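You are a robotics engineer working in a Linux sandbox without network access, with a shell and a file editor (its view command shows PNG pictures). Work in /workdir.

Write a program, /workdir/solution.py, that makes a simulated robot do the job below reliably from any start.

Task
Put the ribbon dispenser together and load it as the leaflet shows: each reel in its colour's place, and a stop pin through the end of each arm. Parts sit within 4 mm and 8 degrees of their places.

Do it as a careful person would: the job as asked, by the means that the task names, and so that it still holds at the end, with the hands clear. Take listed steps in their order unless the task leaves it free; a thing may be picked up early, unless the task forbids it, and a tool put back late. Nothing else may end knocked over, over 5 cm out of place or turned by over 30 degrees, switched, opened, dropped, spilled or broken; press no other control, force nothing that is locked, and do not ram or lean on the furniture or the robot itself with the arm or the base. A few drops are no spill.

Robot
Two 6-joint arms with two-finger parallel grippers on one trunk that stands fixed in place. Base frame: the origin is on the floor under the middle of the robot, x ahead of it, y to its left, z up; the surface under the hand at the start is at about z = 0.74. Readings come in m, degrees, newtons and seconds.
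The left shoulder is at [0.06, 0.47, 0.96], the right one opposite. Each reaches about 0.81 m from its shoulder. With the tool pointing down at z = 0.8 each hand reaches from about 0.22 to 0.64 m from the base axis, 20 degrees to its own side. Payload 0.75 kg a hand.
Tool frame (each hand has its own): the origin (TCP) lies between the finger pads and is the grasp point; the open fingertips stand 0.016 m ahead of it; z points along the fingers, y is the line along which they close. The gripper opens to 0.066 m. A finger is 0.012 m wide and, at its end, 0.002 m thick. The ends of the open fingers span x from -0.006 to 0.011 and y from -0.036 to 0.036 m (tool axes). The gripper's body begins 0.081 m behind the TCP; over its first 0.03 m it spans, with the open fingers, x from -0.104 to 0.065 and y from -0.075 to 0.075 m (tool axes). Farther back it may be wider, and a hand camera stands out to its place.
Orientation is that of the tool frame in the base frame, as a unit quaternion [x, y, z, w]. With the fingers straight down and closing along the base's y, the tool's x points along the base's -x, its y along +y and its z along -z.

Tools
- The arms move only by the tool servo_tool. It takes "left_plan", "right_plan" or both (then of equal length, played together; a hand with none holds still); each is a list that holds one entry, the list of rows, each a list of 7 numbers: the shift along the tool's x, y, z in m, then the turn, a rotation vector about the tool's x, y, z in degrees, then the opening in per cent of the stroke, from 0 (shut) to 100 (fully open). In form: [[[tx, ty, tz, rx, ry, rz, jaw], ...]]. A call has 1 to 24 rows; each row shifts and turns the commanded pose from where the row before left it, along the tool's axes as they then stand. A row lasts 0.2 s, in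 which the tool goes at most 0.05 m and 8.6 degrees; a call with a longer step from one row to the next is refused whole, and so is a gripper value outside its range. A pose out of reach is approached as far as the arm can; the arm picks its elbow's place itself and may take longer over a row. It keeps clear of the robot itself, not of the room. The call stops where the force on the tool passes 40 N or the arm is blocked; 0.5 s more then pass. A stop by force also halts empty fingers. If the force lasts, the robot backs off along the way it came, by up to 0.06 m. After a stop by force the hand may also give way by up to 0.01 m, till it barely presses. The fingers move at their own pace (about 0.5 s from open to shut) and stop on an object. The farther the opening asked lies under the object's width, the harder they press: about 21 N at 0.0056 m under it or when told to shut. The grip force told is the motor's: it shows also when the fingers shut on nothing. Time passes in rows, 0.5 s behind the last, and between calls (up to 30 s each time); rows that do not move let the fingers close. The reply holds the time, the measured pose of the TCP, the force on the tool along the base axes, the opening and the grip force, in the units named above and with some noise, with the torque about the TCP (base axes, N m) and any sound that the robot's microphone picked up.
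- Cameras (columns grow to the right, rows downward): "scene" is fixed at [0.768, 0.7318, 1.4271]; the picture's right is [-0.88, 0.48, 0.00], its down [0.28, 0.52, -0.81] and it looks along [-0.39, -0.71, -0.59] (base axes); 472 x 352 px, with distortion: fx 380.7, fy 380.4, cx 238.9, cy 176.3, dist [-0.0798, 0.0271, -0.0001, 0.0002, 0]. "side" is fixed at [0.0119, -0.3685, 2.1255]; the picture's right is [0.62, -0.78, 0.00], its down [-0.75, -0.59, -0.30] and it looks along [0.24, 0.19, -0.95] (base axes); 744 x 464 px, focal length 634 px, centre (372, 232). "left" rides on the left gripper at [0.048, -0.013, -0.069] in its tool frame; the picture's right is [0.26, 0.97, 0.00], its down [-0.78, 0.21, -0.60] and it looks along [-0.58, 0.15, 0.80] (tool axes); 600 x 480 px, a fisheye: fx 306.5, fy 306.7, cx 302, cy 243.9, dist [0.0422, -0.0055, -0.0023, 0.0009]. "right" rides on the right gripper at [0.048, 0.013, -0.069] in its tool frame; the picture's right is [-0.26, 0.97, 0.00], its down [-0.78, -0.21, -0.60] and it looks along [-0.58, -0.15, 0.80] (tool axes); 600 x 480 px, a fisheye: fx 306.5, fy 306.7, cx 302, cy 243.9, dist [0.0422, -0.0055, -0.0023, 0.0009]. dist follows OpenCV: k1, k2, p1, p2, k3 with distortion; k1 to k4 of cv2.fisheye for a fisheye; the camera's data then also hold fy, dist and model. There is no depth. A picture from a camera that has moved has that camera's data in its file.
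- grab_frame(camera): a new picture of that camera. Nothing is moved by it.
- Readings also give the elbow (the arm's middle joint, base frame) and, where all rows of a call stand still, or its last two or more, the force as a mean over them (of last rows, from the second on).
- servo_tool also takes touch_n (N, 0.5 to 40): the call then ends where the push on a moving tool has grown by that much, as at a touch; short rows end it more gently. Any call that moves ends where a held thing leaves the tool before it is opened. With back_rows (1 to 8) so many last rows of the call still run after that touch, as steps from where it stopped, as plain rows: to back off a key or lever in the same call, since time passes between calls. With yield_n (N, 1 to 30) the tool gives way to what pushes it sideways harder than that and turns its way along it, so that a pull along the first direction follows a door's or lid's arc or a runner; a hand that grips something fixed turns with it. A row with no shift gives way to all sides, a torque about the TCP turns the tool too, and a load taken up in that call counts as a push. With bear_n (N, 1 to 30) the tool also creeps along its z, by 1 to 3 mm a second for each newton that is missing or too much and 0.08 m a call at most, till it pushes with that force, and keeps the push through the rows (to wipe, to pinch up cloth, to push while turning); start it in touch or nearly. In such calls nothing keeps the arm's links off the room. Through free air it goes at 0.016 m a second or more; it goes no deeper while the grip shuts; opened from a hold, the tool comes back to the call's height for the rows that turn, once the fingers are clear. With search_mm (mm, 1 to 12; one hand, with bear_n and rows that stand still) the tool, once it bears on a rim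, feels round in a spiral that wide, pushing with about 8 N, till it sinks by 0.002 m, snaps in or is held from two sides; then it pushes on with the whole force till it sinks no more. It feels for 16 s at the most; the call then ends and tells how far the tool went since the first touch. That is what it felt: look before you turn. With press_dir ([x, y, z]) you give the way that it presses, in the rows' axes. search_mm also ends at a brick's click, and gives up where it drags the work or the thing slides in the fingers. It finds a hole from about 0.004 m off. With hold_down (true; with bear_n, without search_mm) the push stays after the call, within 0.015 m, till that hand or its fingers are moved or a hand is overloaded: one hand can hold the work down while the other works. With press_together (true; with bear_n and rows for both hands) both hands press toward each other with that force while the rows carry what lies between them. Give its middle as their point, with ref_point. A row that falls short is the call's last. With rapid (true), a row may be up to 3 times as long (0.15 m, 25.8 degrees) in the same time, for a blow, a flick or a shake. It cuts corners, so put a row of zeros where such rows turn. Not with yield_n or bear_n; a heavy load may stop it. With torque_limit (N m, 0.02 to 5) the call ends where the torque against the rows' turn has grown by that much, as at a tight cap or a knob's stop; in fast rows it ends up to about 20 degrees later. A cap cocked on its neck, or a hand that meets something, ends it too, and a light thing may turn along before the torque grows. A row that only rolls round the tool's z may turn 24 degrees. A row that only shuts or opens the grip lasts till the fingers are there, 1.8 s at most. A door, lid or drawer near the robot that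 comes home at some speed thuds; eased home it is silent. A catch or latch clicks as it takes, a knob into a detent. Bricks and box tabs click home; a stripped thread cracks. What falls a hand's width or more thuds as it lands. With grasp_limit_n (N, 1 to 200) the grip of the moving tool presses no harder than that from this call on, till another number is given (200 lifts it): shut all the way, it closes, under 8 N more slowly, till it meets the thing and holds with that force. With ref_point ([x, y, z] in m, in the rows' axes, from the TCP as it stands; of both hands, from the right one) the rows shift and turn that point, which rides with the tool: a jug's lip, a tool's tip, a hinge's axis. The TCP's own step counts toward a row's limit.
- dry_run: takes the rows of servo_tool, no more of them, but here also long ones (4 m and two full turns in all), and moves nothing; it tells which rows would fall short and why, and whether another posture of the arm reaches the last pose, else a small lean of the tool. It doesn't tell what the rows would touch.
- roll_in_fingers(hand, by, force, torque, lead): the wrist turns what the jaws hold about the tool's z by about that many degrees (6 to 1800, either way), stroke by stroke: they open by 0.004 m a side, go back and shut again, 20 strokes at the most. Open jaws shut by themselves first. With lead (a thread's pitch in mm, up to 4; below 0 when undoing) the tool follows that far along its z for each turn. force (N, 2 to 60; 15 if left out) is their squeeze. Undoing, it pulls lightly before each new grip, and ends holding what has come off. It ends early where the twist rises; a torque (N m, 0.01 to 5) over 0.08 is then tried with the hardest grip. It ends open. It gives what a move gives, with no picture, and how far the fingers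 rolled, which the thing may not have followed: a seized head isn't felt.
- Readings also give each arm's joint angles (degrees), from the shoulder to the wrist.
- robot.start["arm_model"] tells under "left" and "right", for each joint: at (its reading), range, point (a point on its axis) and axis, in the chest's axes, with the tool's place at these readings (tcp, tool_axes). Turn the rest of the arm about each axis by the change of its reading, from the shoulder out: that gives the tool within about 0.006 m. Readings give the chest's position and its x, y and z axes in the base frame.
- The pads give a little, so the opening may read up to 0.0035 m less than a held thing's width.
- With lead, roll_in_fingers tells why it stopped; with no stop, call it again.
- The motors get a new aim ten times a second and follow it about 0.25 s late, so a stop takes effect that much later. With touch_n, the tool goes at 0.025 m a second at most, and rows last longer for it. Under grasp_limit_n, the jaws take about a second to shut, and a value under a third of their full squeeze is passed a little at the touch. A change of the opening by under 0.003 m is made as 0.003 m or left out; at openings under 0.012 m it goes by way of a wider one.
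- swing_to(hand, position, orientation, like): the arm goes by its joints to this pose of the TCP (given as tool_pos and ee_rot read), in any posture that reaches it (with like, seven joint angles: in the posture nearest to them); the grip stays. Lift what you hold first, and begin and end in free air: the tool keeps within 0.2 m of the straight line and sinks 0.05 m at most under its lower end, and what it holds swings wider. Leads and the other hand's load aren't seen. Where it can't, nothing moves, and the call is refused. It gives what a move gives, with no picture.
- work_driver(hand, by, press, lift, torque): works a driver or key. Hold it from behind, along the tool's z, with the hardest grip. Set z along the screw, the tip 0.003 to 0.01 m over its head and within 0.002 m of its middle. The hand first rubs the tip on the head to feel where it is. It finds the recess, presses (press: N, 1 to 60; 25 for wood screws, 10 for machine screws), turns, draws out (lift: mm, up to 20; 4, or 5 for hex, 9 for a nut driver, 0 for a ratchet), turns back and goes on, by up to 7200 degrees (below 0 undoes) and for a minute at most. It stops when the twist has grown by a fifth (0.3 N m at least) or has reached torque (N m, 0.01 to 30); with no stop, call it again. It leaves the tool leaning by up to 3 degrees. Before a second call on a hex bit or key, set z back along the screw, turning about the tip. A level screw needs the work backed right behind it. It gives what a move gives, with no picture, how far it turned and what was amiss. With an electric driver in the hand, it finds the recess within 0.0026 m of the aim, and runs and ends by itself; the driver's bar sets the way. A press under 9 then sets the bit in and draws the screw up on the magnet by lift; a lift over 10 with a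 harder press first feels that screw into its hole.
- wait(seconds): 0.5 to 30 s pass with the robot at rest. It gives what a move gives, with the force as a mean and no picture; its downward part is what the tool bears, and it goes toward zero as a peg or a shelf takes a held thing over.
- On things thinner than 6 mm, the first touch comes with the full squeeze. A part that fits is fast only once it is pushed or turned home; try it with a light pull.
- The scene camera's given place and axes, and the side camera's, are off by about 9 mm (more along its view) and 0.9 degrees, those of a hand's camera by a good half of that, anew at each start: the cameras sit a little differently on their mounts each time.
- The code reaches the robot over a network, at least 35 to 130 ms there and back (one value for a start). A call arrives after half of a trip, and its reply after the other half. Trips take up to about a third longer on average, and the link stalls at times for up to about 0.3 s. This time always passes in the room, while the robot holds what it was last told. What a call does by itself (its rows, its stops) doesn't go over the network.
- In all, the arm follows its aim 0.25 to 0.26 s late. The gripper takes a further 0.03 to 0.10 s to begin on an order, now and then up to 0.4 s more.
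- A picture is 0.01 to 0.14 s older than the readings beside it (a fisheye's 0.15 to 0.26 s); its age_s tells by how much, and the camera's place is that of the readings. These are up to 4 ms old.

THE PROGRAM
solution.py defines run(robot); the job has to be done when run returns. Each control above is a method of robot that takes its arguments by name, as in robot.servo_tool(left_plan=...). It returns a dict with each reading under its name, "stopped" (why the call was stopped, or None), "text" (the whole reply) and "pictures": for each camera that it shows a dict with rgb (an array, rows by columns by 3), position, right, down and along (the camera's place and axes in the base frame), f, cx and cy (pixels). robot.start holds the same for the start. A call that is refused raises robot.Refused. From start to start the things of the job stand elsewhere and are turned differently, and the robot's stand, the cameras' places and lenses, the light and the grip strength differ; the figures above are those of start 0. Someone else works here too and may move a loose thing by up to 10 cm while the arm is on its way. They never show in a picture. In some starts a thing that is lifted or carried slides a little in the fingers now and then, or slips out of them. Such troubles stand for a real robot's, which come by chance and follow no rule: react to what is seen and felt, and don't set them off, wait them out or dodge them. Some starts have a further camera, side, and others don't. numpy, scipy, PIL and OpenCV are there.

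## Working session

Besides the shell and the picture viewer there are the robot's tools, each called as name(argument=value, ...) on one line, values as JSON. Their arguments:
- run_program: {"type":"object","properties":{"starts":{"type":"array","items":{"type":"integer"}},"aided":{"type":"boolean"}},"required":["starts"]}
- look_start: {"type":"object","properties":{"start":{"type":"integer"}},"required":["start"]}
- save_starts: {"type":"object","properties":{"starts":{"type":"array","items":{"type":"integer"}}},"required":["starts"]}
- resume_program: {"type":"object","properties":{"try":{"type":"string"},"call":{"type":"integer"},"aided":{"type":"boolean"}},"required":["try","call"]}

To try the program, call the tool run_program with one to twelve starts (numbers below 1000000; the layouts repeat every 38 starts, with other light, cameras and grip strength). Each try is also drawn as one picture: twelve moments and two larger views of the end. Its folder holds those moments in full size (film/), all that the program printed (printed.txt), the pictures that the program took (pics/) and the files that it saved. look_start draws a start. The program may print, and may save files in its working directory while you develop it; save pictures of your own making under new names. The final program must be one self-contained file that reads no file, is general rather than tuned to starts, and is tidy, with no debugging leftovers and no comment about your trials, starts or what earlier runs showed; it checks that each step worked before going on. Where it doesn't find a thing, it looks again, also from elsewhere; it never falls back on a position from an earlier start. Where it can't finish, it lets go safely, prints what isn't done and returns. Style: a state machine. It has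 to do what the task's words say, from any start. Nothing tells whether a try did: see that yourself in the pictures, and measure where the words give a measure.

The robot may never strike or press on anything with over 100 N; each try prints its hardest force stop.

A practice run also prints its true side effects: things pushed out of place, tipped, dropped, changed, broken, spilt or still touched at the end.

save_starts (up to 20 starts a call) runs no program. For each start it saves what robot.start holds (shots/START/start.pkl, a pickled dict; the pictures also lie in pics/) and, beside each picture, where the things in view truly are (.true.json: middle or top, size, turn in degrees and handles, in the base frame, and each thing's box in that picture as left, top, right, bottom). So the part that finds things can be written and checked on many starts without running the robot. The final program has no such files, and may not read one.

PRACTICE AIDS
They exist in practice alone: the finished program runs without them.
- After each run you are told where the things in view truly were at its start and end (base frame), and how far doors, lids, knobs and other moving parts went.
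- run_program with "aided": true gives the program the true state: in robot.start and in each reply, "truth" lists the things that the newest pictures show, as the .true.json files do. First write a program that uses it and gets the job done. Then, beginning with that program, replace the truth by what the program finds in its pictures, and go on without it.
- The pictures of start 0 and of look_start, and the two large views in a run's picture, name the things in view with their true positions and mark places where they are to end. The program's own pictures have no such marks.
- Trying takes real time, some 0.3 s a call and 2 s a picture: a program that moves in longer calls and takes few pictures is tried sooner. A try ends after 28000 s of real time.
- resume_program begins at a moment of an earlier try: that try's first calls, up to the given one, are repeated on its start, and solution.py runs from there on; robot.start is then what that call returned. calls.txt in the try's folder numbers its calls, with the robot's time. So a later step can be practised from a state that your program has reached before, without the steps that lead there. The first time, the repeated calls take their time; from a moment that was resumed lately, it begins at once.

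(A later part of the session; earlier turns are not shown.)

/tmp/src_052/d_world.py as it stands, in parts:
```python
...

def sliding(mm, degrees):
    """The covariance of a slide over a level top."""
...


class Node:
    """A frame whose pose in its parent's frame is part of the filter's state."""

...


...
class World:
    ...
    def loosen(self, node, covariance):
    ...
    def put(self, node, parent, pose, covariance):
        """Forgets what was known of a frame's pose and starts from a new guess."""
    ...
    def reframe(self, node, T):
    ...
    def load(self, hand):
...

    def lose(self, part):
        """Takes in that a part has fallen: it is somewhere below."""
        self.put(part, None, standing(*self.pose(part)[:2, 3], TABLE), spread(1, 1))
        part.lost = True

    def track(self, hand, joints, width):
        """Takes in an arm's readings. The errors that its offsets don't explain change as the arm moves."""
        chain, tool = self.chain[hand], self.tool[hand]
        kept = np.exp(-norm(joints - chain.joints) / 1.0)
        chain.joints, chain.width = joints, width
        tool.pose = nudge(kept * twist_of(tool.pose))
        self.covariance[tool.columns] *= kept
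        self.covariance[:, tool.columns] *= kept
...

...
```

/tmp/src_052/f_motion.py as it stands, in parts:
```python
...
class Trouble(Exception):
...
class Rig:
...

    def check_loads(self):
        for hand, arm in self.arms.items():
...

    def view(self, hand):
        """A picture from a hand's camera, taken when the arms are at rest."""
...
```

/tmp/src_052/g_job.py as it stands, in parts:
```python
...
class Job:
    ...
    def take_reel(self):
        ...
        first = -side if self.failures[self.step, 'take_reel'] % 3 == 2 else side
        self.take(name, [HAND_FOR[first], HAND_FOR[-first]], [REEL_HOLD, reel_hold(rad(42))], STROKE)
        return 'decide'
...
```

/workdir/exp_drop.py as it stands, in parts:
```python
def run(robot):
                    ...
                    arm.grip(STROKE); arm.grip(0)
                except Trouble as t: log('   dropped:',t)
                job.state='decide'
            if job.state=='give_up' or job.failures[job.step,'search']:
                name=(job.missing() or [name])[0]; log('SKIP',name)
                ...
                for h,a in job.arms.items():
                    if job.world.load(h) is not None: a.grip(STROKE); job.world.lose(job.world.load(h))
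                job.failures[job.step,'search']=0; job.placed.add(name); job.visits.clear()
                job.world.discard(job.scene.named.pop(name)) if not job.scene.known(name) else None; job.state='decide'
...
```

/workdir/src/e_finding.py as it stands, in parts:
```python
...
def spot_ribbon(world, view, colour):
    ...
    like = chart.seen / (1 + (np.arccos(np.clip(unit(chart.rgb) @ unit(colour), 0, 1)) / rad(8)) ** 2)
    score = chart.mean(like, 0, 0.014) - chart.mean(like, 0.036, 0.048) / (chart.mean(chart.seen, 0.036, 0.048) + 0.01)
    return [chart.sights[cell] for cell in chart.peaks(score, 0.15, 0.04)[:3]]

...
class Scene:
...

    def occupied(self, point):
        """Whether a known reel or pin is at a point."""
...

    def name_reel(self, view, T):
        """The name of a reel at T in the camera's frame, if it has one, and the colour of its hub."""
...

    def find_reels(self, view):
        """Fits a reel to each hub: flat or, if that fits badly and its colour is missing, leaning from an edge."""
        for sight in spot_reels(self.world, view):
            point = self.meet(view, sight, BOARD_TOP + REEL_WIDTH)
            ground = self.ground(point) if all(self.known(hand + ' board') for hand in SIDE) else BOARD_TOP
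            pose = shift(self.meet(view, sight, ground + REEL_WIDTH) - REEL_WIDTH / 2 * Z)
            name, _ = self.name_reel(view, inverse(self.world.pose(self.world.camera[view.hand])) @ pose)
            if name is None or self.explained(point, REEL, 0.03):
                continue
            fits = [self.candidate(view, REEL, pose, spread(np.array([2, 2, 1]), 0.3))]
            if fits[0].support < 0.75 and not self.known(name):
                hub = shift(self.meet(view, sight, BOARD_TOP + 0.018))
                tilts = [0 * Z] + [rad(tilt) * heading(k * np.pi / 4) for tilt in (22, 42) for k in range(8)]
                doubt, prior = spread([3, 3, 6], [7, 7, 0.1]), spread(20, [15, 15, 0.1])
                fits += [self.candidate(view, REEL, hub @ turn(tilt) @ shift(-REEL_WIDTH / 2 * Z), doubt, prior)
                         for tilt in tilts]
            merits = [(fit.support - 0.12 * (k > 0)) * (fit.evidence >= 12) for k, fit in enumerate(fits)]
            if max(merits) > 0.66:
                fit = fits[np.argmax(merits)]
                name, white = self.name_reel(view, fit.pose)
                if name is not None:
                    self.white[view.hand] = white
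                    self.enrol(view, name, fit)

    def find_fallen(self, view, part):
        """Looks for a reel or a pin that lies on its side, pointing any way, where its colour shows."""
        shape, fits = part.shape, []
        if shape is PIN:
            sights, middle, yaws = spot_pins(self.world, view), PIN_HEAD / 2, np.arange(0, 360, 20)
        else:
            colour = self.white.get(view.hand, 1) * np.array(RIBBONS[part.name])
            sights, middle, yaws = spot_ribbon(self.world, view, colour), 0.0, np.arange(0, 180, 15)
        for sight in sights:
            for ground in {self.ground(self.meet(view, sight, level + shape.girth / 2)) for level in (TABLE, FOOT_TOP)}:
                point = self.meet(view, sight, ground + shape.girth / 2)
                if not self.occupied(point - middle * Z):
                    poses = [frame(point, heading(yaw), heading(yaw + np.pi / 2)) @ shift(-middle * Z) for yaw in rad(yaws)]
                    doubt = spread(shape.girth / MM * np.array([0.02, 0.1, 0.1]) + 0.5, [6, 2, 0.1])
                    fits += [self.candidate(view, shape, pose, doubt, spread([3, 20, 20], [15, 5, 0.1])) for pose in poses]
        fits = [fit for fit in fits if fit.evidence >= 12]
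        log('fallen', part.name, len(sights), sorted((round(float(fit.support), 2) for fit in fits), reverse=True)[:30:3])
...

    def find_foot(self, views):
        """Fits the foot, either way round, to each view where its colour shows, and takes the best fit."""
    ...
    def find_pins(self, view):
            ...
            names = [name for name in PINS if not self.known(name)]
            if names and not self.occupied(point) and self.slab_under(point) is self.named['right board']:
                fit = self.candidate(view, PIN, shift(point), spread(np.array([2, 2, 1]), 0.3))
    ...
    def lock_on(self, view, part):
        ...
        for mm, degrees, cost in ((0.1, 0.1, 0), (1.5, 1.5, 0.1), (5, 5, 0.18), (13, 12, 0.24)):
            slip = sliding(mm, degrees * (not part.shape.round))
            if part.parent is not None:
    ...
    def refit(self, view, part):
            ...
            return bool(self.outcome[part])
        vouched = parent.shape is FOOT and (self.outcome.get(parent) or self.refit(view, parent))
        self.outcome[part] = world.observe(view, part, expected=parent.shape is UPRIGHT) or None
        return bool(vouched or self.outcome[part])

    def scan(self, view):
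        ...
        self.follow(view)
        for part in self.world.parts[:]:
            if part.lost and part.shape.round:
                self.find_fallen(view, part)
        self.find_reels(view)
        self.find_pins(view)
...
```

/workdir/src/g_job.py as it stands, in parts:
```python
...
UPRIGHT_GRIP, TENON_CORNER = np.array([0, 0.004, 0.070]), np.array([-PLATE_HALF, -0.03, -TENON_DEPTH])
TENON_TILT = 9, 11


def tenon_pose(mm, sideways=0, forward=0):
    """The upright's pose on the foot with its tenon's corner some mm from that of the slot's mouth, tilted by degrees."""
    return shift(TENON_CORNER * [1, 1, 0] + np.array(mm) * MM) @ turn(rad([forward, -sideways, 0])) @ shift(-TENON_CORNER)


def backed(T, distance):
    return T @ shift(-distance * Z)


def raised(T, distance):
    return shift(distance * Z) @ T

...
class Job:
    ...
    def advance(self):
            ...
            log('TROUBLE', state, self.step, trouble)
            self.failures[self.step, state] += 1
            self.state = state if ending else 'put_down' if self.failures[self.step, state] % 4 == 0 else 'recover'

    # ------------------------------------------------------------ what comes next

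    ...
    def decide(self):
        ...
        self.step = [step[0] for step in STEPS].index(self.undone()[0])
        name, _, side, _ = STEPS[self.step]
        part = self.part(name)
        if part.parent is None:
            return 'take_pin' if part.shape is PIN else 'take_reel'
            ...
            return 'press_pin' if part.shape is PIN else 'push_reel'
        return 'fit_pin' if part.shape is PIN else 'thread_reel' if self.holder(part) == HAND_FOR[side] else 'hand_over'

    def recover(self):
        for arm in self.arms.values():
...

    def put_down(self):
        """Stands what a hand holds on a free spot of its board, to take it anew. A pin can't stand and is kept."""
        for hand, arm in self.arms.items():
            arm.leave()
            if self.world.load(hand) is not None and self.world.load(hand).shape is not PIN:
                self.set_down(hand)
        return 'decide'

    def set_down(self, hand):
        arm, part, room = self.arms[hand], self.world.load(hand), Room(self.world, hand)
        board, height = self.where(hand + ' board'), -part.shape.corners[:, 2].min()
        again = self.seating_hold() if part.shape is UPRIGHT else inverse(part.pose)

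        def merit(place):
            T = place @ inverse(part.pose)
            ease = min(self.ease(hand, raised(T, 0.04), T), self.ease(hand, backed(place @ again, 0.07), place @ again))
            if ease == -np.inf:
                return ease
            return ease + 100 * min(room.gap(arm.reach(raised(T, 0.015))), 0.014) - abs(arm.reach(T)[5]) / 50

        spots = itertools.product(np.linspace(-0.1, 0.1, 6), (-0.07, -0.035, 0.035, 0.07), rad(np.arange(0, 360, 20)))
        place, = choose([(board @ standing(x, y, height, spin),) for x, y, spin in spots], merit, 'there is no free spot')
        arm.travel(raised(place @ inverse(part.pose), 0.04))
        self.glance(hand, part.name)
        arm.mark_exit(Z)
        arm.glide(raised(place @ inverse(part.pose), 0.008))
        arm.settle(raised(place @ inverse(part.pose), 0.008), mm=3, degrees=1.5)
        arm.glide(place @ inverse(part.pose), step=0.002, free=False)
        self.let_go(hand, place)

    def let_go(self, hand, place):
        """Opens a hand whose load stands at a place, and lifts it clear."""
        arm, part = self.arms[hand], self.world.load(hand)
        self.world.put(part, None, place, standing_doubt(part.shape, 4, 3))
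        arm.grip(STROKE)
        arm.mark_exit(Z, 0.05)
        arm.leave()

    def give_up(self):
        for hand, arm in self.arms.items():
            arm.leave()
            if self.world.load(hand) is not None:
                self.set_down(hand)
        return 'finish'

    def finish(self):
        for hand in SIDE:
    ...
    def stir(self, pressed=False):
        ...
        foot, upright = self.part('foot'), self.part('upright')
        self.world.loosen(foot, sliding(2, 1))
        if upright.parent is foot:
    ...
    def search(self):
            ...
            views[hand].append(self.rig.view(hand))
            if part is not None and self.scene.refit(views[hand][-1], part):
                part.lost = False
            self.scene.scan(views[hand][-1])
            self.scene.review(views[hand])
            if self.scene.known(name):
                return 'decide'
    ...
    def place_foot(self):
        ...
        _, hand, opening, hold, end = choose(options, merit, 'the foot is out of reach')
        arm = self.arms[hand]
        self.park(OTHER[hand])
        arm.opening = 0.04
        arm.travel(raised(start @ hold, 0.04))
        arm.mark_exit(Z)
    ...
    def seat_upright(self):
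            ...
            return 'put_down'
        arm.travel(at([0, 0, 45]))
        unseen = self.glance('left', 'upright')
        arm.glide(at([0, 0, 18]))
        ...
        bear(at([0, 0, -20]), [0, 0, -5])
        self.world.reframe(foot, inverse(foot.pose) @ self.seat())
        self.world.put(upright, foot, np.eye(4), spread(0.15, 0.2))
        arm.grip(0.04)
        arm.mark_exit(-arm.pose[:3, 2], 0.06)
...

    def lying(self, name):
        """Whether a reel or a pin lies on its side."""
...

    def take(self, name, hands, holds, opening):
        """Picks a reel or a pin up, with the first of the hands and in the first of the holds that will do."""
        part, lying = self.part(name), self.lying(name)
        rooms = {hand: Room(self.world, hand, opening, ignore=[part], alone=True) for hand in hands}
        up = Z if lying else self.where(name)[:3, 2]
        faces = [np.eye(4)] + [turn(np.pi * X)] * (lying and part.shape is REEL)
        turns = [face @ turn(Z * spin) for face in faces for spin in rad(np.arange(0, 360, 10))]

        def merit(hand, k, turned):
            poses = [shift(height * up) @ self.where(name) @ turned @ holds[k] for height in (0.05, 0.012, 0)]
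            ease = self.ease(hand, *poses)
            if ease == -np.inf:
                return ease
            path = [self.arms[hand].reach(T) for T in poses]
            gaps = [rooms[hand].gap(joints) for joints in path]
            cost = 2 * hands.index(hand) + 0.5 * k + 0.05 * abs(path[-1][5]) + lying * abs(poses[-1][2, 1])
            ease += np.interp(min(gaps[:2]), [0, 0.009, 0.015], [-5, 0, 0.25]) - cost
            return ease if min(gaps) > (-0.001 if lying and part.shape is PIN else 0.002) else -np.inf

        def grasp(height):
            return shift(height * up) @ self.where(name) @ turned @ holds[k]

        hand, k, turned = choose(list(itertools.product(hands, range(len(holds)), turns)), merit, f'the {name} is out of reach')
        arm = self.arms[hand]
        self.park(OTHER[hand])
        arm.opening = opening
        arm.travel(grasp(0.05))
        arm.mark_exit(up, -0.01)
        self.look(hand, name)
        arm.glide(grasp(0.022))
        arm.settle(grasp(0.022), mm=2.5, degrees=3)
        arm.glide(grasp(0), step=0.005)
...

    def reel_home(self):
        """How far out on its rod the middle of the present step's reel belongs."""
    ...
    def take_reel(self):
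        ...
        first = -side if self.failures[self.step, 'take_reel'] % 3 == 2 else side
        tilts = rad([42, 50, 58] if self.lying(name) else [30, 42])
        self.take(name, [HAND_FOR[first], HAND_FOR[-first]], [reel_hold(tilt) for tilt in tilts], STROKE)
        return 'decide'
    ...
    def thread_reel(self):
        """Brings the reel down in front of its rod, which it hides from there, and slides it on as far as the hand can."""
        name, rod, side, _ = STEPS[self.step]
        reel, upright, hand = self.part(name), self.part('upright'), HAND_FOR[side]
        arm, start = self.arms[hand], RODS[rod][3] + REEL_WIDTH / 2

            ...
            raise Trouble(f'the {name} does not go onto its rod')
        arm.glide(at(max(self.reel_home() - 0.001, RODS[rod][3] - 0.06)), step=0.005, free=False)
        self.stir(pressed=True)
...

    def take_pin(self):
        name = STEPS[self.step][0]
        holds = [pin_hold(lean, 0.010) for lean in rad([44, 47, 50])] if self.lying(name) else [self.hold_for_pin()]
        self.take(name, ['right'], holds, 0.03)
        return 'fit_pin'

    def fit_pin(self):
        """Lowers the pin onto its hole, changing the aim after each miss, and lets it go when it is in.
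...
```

View /workdir/v/a.png

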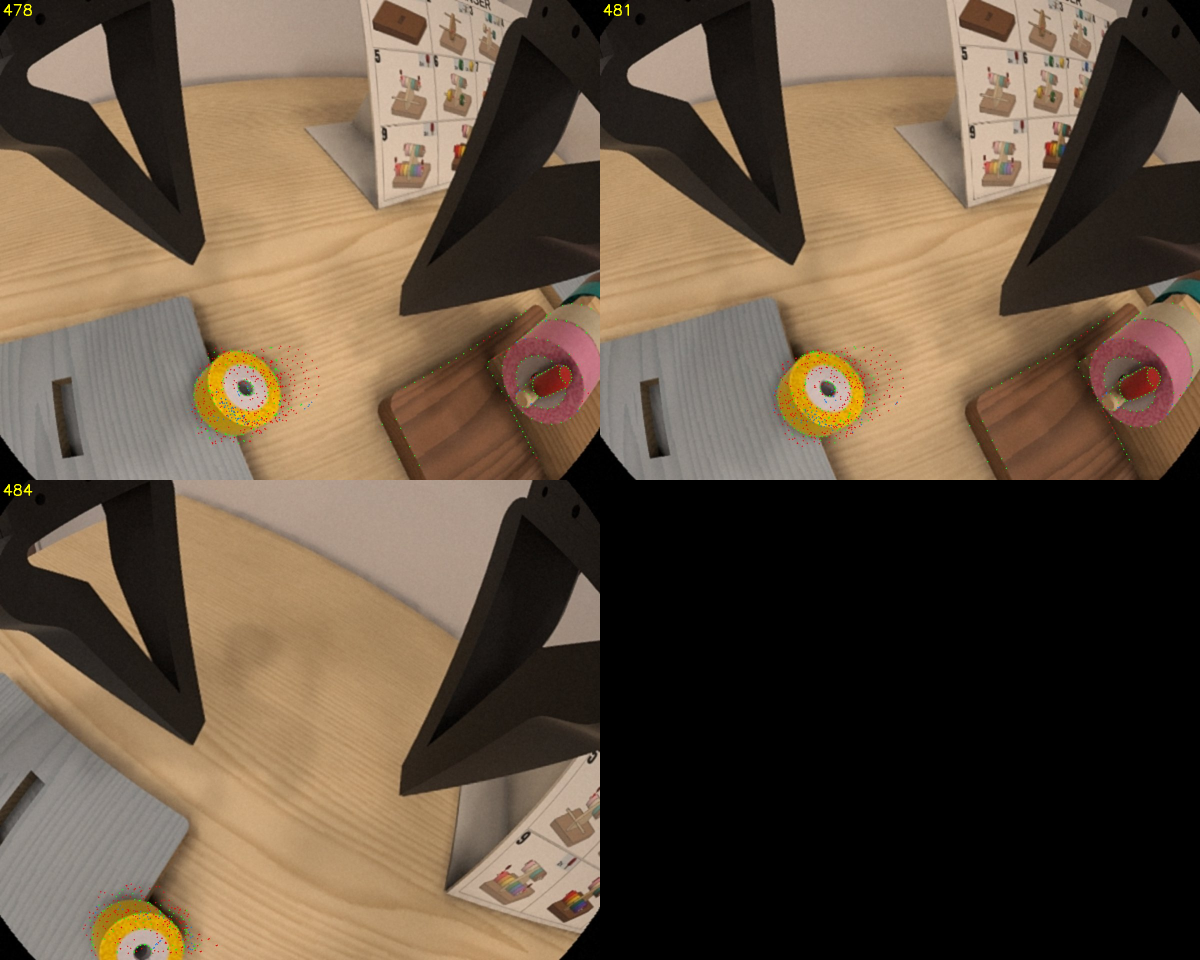

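```bash
cd /workdir && cat > e_tmp.py <<'EOF'
from ed import *
sub('e_finding.py','''    score = chart.mean(like, 0, 0.014) - chart.mean(like, 0.036, 0.048) / (chart.mean(chart.seen, 0.036, 0.048) + 0.01)
    return [chart.sights[cell] for cell in chart.peaks(score, 0.15, 0.04)[:3]]''',
'''    score = chart.mean(like, 0, 0.028) - chart.mean(like, 0.036, 0.048) / (chart.mean(chart.seen, 0.036, 0.048) + 0.01)
    return [chart.sights[cell] for cell in chart.peaks(score, 0.08, 0.04)]''')
cut('e_finding.py','    def find_reels(self, view):','    def find_foot(self, views):','''    def find_reels(self, view):
        """Fits a flat reel to each hub."""
        for sight in spot_reels(self.world, view):
            point = self.meet(view, sight, BOARD_TOP + REEL_WIDTH)
            ground = self.ground(point) if all(self.known(hand + ' board') for hand in SIDE) else BOARD_TOP
            pose = shift(self.meet(view, sight, ground + REEL_WIDTH) - REEL_WIDTH / 2 * Z)
            name, _ = self.name_reel(view, inverse(self.world.pose(self.world.camera[view.hand])) @ pose)
            if name is None or self.explained(point, REEL, 0.03):
                continue
            fit = self.candidate(view, REEL, pose, spread([2, 2, 1], 0.3))
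            if fit.support > 0.66 and fit.evidence >= 12:
                name, white = self.name_reel(view, fit.pose)
                if name is not None:
                    self.white[view.hand] = white
                    self.enrol(view, name, fit)

    def find_astray(self, view, name):
        """Looks for a reel or a pin where its colour shows: flat, leaning from an edge or lying on its side."""
        if name in PINS:
            shape, sights, middle = PIN, spot_pins(self.world, view), PIN_HEAD / 2
            stances = [(90, yaw) for yaw in range(0, 360, 20)]
            doubt, prior = spread([0.5, 1.7, 1.7], [6, 1, 0.1]), spread([0.5, 20, 20], [15, 1, 0.1])
        else:
            colour = self.white.get(view.hand, 1) * np.array(RIBBONS[name])
            shape, sights, middle = REEL, spot_ribbon(self.world, view, colour), 0.0
            stances = [(tilt, yaw) for tilt, end, step in ((0, 1, 1), (22, 360, 45), (44, 360, 30), (67, 360, 24), (90, 180, 20))
                       for yaw in range(0, end, step)]
            doubt, prior = spread(4, [7, 7, 0.1]), spread(15, [15, 15, 0.1])
        trials = []
        for sight in [sight for sight in sights if self.vacant(self.meet(view, sight, BOARD_TOP + shape.girth / 2))][:3]:
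            grounds = {self.ground(self.meet(view, sight, level + shape.girth / 2)) for level in (TABLE, FOOT_TOP)}
            for ground, (tilt, yaw) in itertools.product(grounds, rad(stances)):
                point = self.meet(view, sight, ground + shape.girth / 2 * np.sin(tilt) + REEL_WIDTH / 2 * np.cos(tilt))
                pose = standing(*point, yaw) @ turn(Y * tilt) @ shift(-middle * Z)
                fit = self.candidate(view, shape, pose, doubt, prior if tilt else None)
                if fit.evidence >= 12 and fit.support > 0.72 and fit.surprise < 12:
                    trials.append((fit.support + 0.1 * (tilt == 0), fit))
        log('astray', name, len(sights), sorted((round(float(m), 2) for m, _ in trials), reverse=True)[:6])
        if trials:
            self.enrol(view, name, max(trials, key=lambda trial: trial[0])[1])

''')
sub('e_finding.py','''        for part in self.world.parts[:]:
            if part.lost and part.shape.round:
                self.find_fallen(view, part)
''','')
cut('e_finding.py','    def occupied(self, point):','    def name_reel(','''    def vacant(self, point):
        """Whether a point is clear of the known reels and pins, and of the leaflet with its pictures of them."""
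        fenced = any((planes @ [*point, 1]).max() < 0 for planes in self.world.fences)
        return not fenced and all(norm(self.world.pose(part)[:3, 3] - point) > part.shape.radius + 0.005
                                  for part in self.world.parts if part.shape.round and not part.lost)

''')
sub('e_finding.py','if names and not self.occupied(point) and','if names and self.vacant(point) and')
sub('g_job.py','''            if part is not None and self.scene.refit(views[hand][-1], part):
                part.lost = False
''','''            if part is not None and self.scene.refit(views[hand][-1], part):
                part.lost = False
            elif name in RIBBONS or name in PINS:
                self.scene.find_astray(views[hand][-1], name)
''')
# putting down
cut('g_job.py','    def put_down(self):','    def give_up(self):','''    def put_down(self):
        for hand, arm in self.arms.items():
            arm.leave()
            if self.world.load(hand) is not None:
                self.set_down(hand)
        return 'decide'

    def set_down(self, hand):
        """Puts what a hand holds on a free spot of its board, turned so that it can be taken in a good hold.

        A pin, or a reel that is held from the side, is laid on its side."""
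        arm, part, board = self.arms[hand], self.world.load(hand), self.where(hand + ' board')
        room = Room(self.world, hand, release_opening(part))
        if part.shape is UPRIGHT:
            rest, again = shift(TENON_DEPTH * Z), self.seating_hold()
        elif part.shape is REEL and slant(part) < rad(53):
            rest, again = shift(REEL_WIDTH / 2 * Z), REEL_HOLD
        else:
            rest, again = shift(part.shape.girth / 2 * Z) @ turn(Y * np.pi / 2), SIDE_HOLDS[part.shape][0]

        def merit(place):
            poses = [raised(place @ hold, height) for hold in (inverse(part.pose), again) for height in (0.05, 0.015)]
            ease = self.ease(hand, *poses)
            if ease == -np.inf:
                return ease
            return ease + 100 * min(0.014, *(room.gap(arm.reach(T)) for T in poses[1::2])) - abs(arm.reach(poses[1])[5]) / 50

        spots = itertools.product(np.linspace(-0.1, 0.1, 6), (-0.07, -0.035, 0.035, 0.07), rad(np.arange(0, 360, 20)))
        place, = choose([(board @ standing(x, y, 0, spin) @ rest,) for x, y, spin in spots], merit, 'there is no free spot')
        arm.travel(raised(place @ inverse(part.pose), 0.04))
        self.glance(hand, part.name)
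        arm.mark_exit(Z)
        arm.glide(raised(place @ inverse(part.pose), 0.008))
        arm.settle(raised(place @ inverse(part.pose), 0.008), mm=3, degrees=1.5)
        arm.glide(place @ inverse(part.pose), step=0.002, free=False)
        self.let_go(hand, place)

    def let_go(self, hand, place):
        """Opens a hand whose load rests at a place, and lifts it clear."""
        arm, part = self.arms[hand], self.world.load(hand)
        self.world.put(part, None, place, spread(0.5, [0.3, 0.3, 0.1]) + sliding(place, part.shape, 4, 3))
        arm.grip(release_opening(part))
        arm.mark_exit(Z, 0.05)
        arm.leave()

''')
cut('g_job.py','    def give_up(self):','    def finish(self):','''    def give_up(self):
        self.put_down()
        return 'finish'

''')
sub('g_job.py','''TENON_TILT = 9, 11
''','''TENON_TILT = 9, 11
# The holds on a part that lies on its side, the best first. Those from right above only serve to lay it elsewhere.
SIDE_HOLDS = {REEL: [reel_hold(tilt) for tilt in rad([42, 50, 58, 75, 90])],
              PIN: [pin_hold(lean, 0.010) @ shift(0.003 * (lean > 1) * Z) for lean in rad([45, 49, 72, 90])]}


def slant(part):
    """The angle between the fingers and the axis of the part that they hold."""
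    return angle_between(part.pose[:3, 2], -Z)


def release_opening(part):
    return min(STROKE, part.shape.girth + 0.03)
''')
sub('g_job.py','''        return 'fit_pin' if part.shape is PIN else 'thread_reel' if''','''        if slant(part) > rad(65):
            return 'put_down'
        return 'fit_pin' if part.shape is PIN else 'thread_reel' if''')
cut('g_job.py','    def lying(self, name):','''        arm = self.arms[hand]
        self.park(OTHER[hand])
        arm.opening = opening
        arm.travel(grasp''','''    def take(self, name, hands, holds, opening):
        """Picks a reel or a pin up, with the first of the hands and in the first of the holds that will do."""
        part, up, faces = self.part(name), self.where(name)[:3, 2], [np.eye(4)]
        up = up * np.sign(up[2])
        if up[2] < 0.45:
            up, holds = Z, SIDE_HOLDS[part.shape]
        if part.shape is REEL:
            faces.append(turn(np.pi * X))
        rooms = {hand: Room(self.world, hand, opening, ignore=[part], alone=True) for hand in hands}

        def merit(hand, k, turned):
            poses = [shift(height * up) @ self.where(name) @ turned @ holds[k] for height in (0.05, 0.012, 0)]
            ease = self.ease(hand, *poses) if poses[0][2, 2] < -0.2 else -np.inf
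            if ease == -np.inf:
                return ease
            path = [self.arms[hand].reach(T) for T in poses]
            gaps = [rooms[hand].gap(joints) for joints in path]
            cost = 2 * hands.index(hand) + 0.5 * k + 0.05 * abs(path[-1][5]) + (up is Z) * abs(poses[0][2, 1])
            ease += np.interp(min(gaps[:2]), [0, 0.009, 0.015], [-5, 0, 0.25]) - cost
            return ease if min(gaps) > (0.002 if part.shape is REEL else 0) else -np.inf

        def grasp(height):
            return shift(height * up) @ self.where(name) @ turned @ holds[k]

        turns = [face @ turn(Z * spin) for face in faces for spin in rad(np.arange(0, 360, 10))]
        try:
            hand, k, turned = choose(list(itertools.product(hands, range(len(holds)), turns)), merit, f'the {name} is out of reach')
        except Trouble:
            part.lost = True
            raise
''')
sub('g_job.py','''        tilts = rad([42, 50, 58] if self.lying(name) else [30, 42])
        self.take(name, [HAND_FOR[first], HAND_FOR[-first]], [reel_hold(tilt) for tilt in tilts], STROKE)''',
'''        self.take(name, [HAND_FOR[first], HAND_FOR[-first]], [REEL_HOLD, reel_hold(rad(42))], STROKE)''')
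cut('g_job.py','    def take_pin(self):','    def fit_pin(self):','''    def take_pin(self):
        self.take(STEPS[self.step][0], ['right'], [self.hold_for_pin()], 0.03)
        return 'decide'

''')
cut('d_world.py','def sliding(','class Node:','''def sliding(T, shape, mm, degrees):
    """The covariance of a slide over a level top, for a part at the pose T; a round one shows no turn about its axis."""
    into = adjoint(inverse(shift(-T[:3, 3]) @ T))
    into[5] *= not shape.round
    return into @ spread([mm, mm, 0], [0, 0, degrees]) @ into.T


''')
sub('e_finding.py','''slip = sliding(mm, degrees * (not part.shape.round))''','''slip = sliding(part.pose, part.shape, mm, degrees)''')
sub('g_job.py','''self.world.loosen(foot, sliding(2, 1))''','''self.world.loosen(foot, sliding(foot.pose, FOOT, 2, 1))''')
EOF
python3 e_tmp.py && sed -i -E 's/spread\(np\.array\((\[[^]]*\])\), /spread(\1, /g; s/(spread\([^()]*, )np\.array\((\[[^]]*\])\)\)/\1\2)/g' src/*.py && python3 build.py && python3 build.py exp_drop.py && python3 -c "import solution" && grep -n "spread(" src/*.py | cut -c1-170
```

```text
src/a_geometry.py:114:def spread(mm, degrees):
src/d_world.py:5:FIT_ERROR = spread(0.12, 0.12)
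src/d_world.py:6:WANDER = spread(0.5, 0.12)
src/d_world.py:11:    return spread([mm, mm, 0.5], [0.15, 0.15, 0.1 if shape.round else degrees])
src/d_world.py:18:    return into @ spread([mm, mm, 0], [0, 0, degrees]) @ into.T
src/d_world.py:49:            base = self.add(hand + ' base', None, np.eye(4), spread(1.5 * (1 + 0.3 * s), 0.05))
src/d_world.py:53:                                         spread([3.5, 3.5, 6], 0.45))
src/d_world.py:127:        self.put(part, None, standing(*self.pose(part)[:2, 3], TABLE), spread(1, 1))
src/d_world.py:198:        self.loosen(self.tool[view.hand], spread(0.1, 0.05))
src/e_finding.py:232:            fit = self.candidate(view, REEL, pose, spread([2, 2, 1], 0.3))
src/e_finding.py:244:            doubt, prior = spread([0.5, 1.7, 1.7], [6, 1, 0.1]), spread([0.5, 20, 20], [15, 1, 0.1])
src/e_finding.py:250:            doubt, prior = spread(4, [7, 7, 0.1]), spread(15, [15, 15, 0.1])
src/e_finding.py:270:                doubt = spread([8, 8, 1], [0.3, 0.3, 3])
src/e_finding.py:286:                self.named[name] = self.world.add(name, None, pose, spread(3, 1), BOARD)
src/e_finding.py:296:                fit = self.candidate(view, PIN, shift(point), spread([2, 2, 1], 0.3))
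src/e_finding.py:323:                prior = standing_doubt(UPRIGHT, 3, 2) if stands else spread(3, 3)
src/e_finding.py:352:                slip = into @ spread(mm * np.array([1, 0.15, 1]), degrees * np.array([0.25, 1, 0.25])) @ into.T
src/f_motion.py:259:        tolerance = np.sqrt(np.diag(spread(np.array(mm), np.array(degrees))))
src/g_job.py:196:        self.world.put(part, None, place, spread(0.5, [0.3, 0.3, 0.1]) + sliding(place, part.shape, 4, 3))
src/g_job.py:240:            self.world.put(upright, foot, np.eye(4), spread(0.15, [0.2, 1.2 if pressed else 0.4, 0.15]))
src/g_job.py:516:        self.world.put(upright, foot, np.eye(4), spread(0.15, 0.2))
src/g_job.py:579:        self.world.put(part, arm.tool, inverse(hold), spread(2, [2, 2, 0.1 if part.shape.round else 1]))
src/g_job.py:664:        self.world.put(reel, upright, self.on_rod(out()), spread([0.4, 0.4, 1.5], [1, 1, 0.1]))
src/g_job.py:693:        self.world.put(reel, upright, self.on_rod(home), spread([0.4, 0.4, 2.5], [1, 1, 0.1]))
src/g_job.py:775:        self.world.put(pin, upright, socket, spread([0.3, 0.3, 3], [1, 1, 0.1]))
src/g_job.py:798:        self.world.put(pin, self.part('upright'), self.socket(), spread([0.3, 0.3, 3], [1, 1, 0.1]))
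```

```bash
cd /workdir && cat > e_tmp.py <<'EOF'
from ed import *
cut('d_world.py','    def lose(self, part):','    def track(','')
cut('f_motion.py','    def check_loads(self):','    def view(self','''    def slipped(self):
        """The parts that should be in a hand whose fingers have shut."""
        loads = [(self.world.load(hand), arm.width) for hand, arm in self.arms.items()]
        return [part for part, width in loads if part is not None and width < 0.4 * part.shape.girth]

    def check_loads(self):
        for part in self.slipped():
            raise Trouble(f'the {part.name} has slipped out of the fingers')

''')
sub('g_job.py','''            self.failures[self.step, state] += 1
''','''            self.failures[self.step, state] += 1
            for part in self.rig.slipped():
                self.lose(part)
''')
sub('g_job.py','''    def recover(self):''','''    def lose(self, part):
        """Takes in that a part has left the fingers. If it was nearly in its place it is sought there first, else below."""
        parent = self.scene.named['foot' if part.shape is UPRIGHT else 'upright']
        point = self.world.pose(part, parent)[:3, 3]
        place = {UPRIGHT: np.eye(4), PIN: self.socket(), REEL: self.on_rod(min(abs(point[0]), self.rod_end()))}[part.shape]
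        if norm(point - place[:3, 3]) < (0.004 if part.shape is REEL else 0.025):
            self.world.put(part, parent, place, spread([0.4, 0.4, 3 if part.shape.round else 0.4], [1, 1, 0.1]))
        else:
            self.world.put(part, None, standing(*self.world.pose(part)[:2, 3], TABLE), spread(1, 1))
        part.lost = True

    def recover(self):''')
sub('g_job.py','''    def reel_home(self):''','''    def rod_end(self):
        return RODS[STEPS[self.step][1]][3]

    def reel_home(self):''')
sub('g_job.py','''        name, rod, side, _ = STEPS[self.step]
        reel, upright, hand = self.part(name), self.part('upright'), HAND_FOR[side]
        arm, start = self.arms[hand], RODS[rod][3] + REEL_WIDTH / 2''','''        name, _, side, _ = STEPS[self.step]
        reel, upright, hand = self.part(name), self.part('upright'), HAND_FOR[side]
        arm, start = self.arms[hand], self.rod_end() + REEL_WIDTH / 2''')
sub('g_job.py','''RODS[rod][3] - 0.06)''','''self.rod_end() - 0.06)''')
sub('g_job.py','''        self.world.reframe(foot, inverse(foot.pose) @ self.seat())
        self.world.put(upright, foot''','''        self.world.put(upright, foot''')
sub('g_job.py','''        arm.travel(at([0, 0, 45]))
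''','''        self.world.reframe(foot, inverse(foot.pose) @ self.seat())
        arm.travel(at([0, 0, 45]))
''')
sub('e_finding.py','''        vouched = parent.shape is FOOT and (self.outcome.get(parent) or self.refit(view, parent))
        self.outcome[part] = world.observe(view, part, expected=parent.shape is UPRIGHT) or None
        return bool(vouched or self.outcome[part])''','''        vouched = parent.shape is FOOT and (self.outcome.get(parent) or self.refit(view, parent)) and not part.lost
        self.outcome[part] = world.observe(view, part, 0.72 if part.lost else 0.55, parent.shape is UPRIGHT) or None
        return bool(vouched or self.outcome[part])''')
EOF
python3 e_tmp.py && python3 - <<'EOF'
s=open('/workdir/exp_drop.py').read()
s=s.replace("except Trouble as t: log('   dropped:',t)","except Trouble as t:\n                    log('   dropped:',t)\n                    for p in job.rig.slipped(): job.lose(p)")
s=s.replace("a.grip(STROKE); job.world.lose(job.world.load(h))","a.grip(STROKE); job.lose(job.world.load(h))")
s=s.replace("job.failures[job.step,'search']:","job.failures[job.step,'search'] or job.failures[job.step,'take_pin']+job.failures[job.step,'take_reel']>3:")
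s=s.replace("job.failures[job.step,'search']=0;","job.failures.clear();")
open('/workdir/exp_drop.py','w').write(s)
EOF
cat > dr.sh <<'EOF'
for r in "$@"; do echo $r; grep "DROP\|SKIP\|TROUBLE\|astray\|in hand [a-z]\|STATE put_down" runs/$r/log.txt | sed 's/\(in hand [a-z ]* [0-9]\) .*/\1/; s/ at call \([0-9]*\),.*/ @\1/' | cut -c1-100 | awk '/^astray/{f=$0; n++; next} {if(n){printf "(%d views) %s; ", n, f; n=0} if($1=="DROP") printf "\n"; printf "%s; ", $0} END {print ""}' | sed 's/the //g; s/TROUBLE/!/g; s/does not show where it should be/unseen/g'; done
EOF
chmod +x dr.sh; python3 build.py && python3 build.py exp_drop.py && python3 -c "import solution" && echo ok
```

```text
ok
```

run_program(starts=[4,11,25])

```text
start 4: the program ran to its end; ended at 2032 s after 1167 calls; force stops 0; side effects: rr pin2 on the floor; picture: runs/055_start4/film.png
truly, at the start (base frame, m): dispenser foot middle [0.489, -0.058, 0.754], turned -10.0 degrees; dispenser upright middle [0.541, 0.263, 0.81], turned -87.0 degrees; ribbon reel middle [0.426, 0.344, 0.77], turned -87.0 degrees; ribbon reel middle [0.364, -0.463, 0.77], turned -91.0 degrees; ribbon reel middle [0.347, 0.253, 0.77], turned -87.0 degrees; ribbon reel middle [0.448, -0.464, 0.77], turned -91.0 degrees; ribbon reel middle [0.351, 0.167, 0.77], turned -87.0 degrees; ribbon reel middle [0.368, -0.291, 0.77], turned -91.0 degrees; ribbon reel middle [0.342, 0.339, 0.77], turned -87.0 degrees; ribbon reel middle [0.435, 0.172, 0.77], turned -87.0 degrees; ribbon reel middle [0.422, -0.377, 0.77], turned 64.0 degrees; ribbon reel middle [0.452, -0.292, 0.77], turned -91.0 degrees; stop pin middle [0.591, -0.307, 0.761], turned -91.0 degrees; stop pin middle [0.59, -0.357, 0.761], turned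 -91.0 degrees; stop pin middle [0.589, -0.407, 0.761], turned -91.0 degrees; stop pin middle [0.587, -0.456, 0.761], turned -91.0 degrees
truly, at the end (base frame, m): dispenser foot middle [0.403, -0.015, 0.754], turned -90.0 degrees; dispenser upright middle [0.403, -0.015, 0.814], turned -90.0 degrees; ribbon reel middle [0.353, 0.006, 0.81], turned -180.0 degrees; ribbon reel middle [0.383, 0.12, 0.764], turned 67.0 degrees; ribbon reel middle [0.353, 0.053, 0.81], turned -180.0 degrees; ribbon reel middle [0.353, -0.037, 0.81], turned 0.0 degrees; ribbon reel middle [0.354, -0.062, 0.81], turned -180.0 degrees; ribbon reel middle [0.354, -0.088, 0.81], turned 0.0 degrees; ribbon reel middle [0.453, 0.007, 0.855], turned 0.0 degrees; ribbon reel middle [0.453, 0.032, 0.855], turned 0.0 degrees; ribbon reel middle [0.454, -0.037, 0.855], turned 0.0 degrees; ribbon reel middle [0.453, -0.062, 0.855], turned -180.0 degrees; stop pin middle [0.354, -0.109, 0.819], turned -153.0 degrees; stop pin middle [0.353, 0.078, 0.819], turned -30.0 degrees; stop pin middle [0.278, -0.237, 0.006], turned 169.0 degrees; reel and pin board middle [0.484, -0.38, 0.749], turned -91.0 degrees
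undone: []

start 11: the program ran to its end; ended at 2003 s after 1145 calls; force stops 0; side effects: none; picture: runs/055_start11/film.png
truly, at the start (base frame, m): dispenser foot middle [0.468, 0.046, 0.754], turned -8.0 degrees; dispenser upright middle [0.498, 0.348, 0.81], turned -89.0 degrees; ribbon reel middle [0.387, 0.432, 0.77], turned -89.0 degrees; ribbon reel middle [0.307, -0.371, 0.77], turned -90.0 degrees; ribbon reel middle [0.263, 0.34, 0.767], turned -51.0 degrees; ribbon reel middle [0.391, -0.371, 0.77], turned -90.0 degrees; ribbon reel middle [0.305, 0.259, 0.77], turned -89.0 degrees; ribbon reel middle [0.307, -0.199, 0.77], turned -90.0 degrees; ribbon reel middle [0.303, 0.431, 0.77], turned -89.0 degrees; ribbon reel middle [0.389, 0.26, 0.77], turned -89.0 degrees; ribbon reel middle [0.419, -0.286, 0.77], turned 101.0 degrees; ribbon reel middle [0.391, -0.199, 0.77], turned -90.0 degrees; stop pin middle [0.53, -0.21, 0.761], turned -90.0 degrees; stop pin middle [0.53, -0.26, 0.761], turned -90.0 degrees; stop pin middle [0.53, -0.31, 0.761], turned -90.0 degrees; stop pin middle [0.53, -0.36, 0.761], turned -90.0 degrees
truly, at the end (base frame, m): dispenser foot middle [0.346, 0.0, 0.754], turned 88.0 degrees; dispenser upright middle [0.346, 0.0, 0.814], turned -92.0 degrees; ribbon reel middle [0.297, 0.023, 0.81], turned -2.0 degrees; ribbon reel middle [0.298, 0.048, 0.81], turned 178.0 degrees; ribbon reel middle [0.298, 0.073, 0.81], turned 178.0 degrees; ribbon reel middle [0.296, -0.02, 0.81], turned 178.0 degrees; ribbon reel middle [0.295, -0.045, 0.81], turned 178.0 degrees; ribbon reel middle [0.294, -0.07, 0.81], turned -1.0 degrees; ribbon reel middle [0.397, 0.02, 0.855], turned -2.0 degrees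; ribbon reel middle [0.397, 0.045, 0.855], turned 178.0 degrees; ribbon reel middle [0.396, -0.023, 0.855], turned 178.0 degrees; ribbon reel middle [0.395, -0.048, 0.855], turned -2.0 degrees; stop pin middle [0.397, 0.066, 0.864], turned 167.0 degrees; stop pin middle [0.294, -0.092, 0.819], turned 129.0 degrees; stop pin middle [0.298, 0.095, 0.819], turned -42.0 degrees; reel and pin board middle [0.422, -0.288, 0.749], turned -90.0 degrees
undone: []

start 25: the program ran to its end; ended at 2647 s after 1900 calls; force stops 1, the hardest at 44 N; side effects: rr pin3 on the floor; picture: runs/055_start25/film.png
truly, at the start (base frame, m): dispenser foot middle [0.442, 0.043, 0.754], turned 169.0 degrees; dispenser upright middle [0.502, 0.346, 0.81], turned -92.0 degrees; ribbon reel middle [0.394, 0.435, 0.77], turned -92.0 degrees; ribbon reel middle [0.296, -0.372, 0.77], turned -90.0 degrees; ribbon reel middle [0.294, 0.357, 0.77], turned 157.0 degrees; ribbon reel middle [0.38, -0.372, 0.77], turned -90.0 degrees; ribbon reel middle [0.305, 0.265, 0.77], turned -92.0 degrees; ribbon reel middle [0.295, -0.2, 0.77], turned -90.0 degrees; ribbon reel middle [0.31, 0.437, 0.77], turned -92.0 degrees; ribbon reel middle [0.389, 0.263, 0.77], turned -92.0 degrees; ribbon reel middle [0.355, -0.294, 0.77], turned 126.0 degrees; ribbon reel middle [0.379, -0.2, 0.77], turned -90.0 degrees; stop pin middle [0.518, -0.21, 0.761], turned -90.0 degrees; stop pin middle [0.519, -0.26, 0.761], turned -90.0 degrees; stop pin middle [0.519, -0.31, 0.761], turned -90.0 degrees; reel and pin board middle [0.414, -0.286, 0.749], turned -90.0 degrees
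truly, at the end (base frame, m): dispenser foot middle [0.348, -0.003, 0.754], turned 90.0 degrees; dispenser upright middle [0.348, -0.003, 0.814], turned -90.0 degrees; ribbon reel middle [0.297, 0.019, 0.81], turned 180.0 degrees; ribbon reel middle [0.298, 0.044, 0.81], turned 0.0 degrees; ribbon reel middle [0.298, 0.069, 0.81], turned 0.0 degrees; ribbon reel middle [0.297, -0.024, 0.81], turned 0.0 degrees; ribbon reel middle [0.38, -0.137, 0.767], turned -77.0 degrees; ribbon reel middle [0.298, -0.073, 0.81], turned 180.0 degrees; ribbon reel middle [0.397, 0.019, 0.855], turned 180.0 degrees; ribbon reel middle [0.398, 0.044, 0.855], turned 0.0 degrees; ribbon reel middle [0.398, -0.025, 0.855], turned 180.0 degrees; ribbon reel middle [0.398, -0.05, 0.855], turned 0.0 degrees; stop pin middle [0.464, -0.097, 0.746], turned -153.0 degrees; stop pin middle [0.398, 0.065, 0.864], turned -11.0 degrees; stop pin middle [0.298, -0.096, 0.819], turned -84.0 degrees; reel and pin board middle [0.414, -0.286, 0.749], turned -90.0 degrees
undone: []
```

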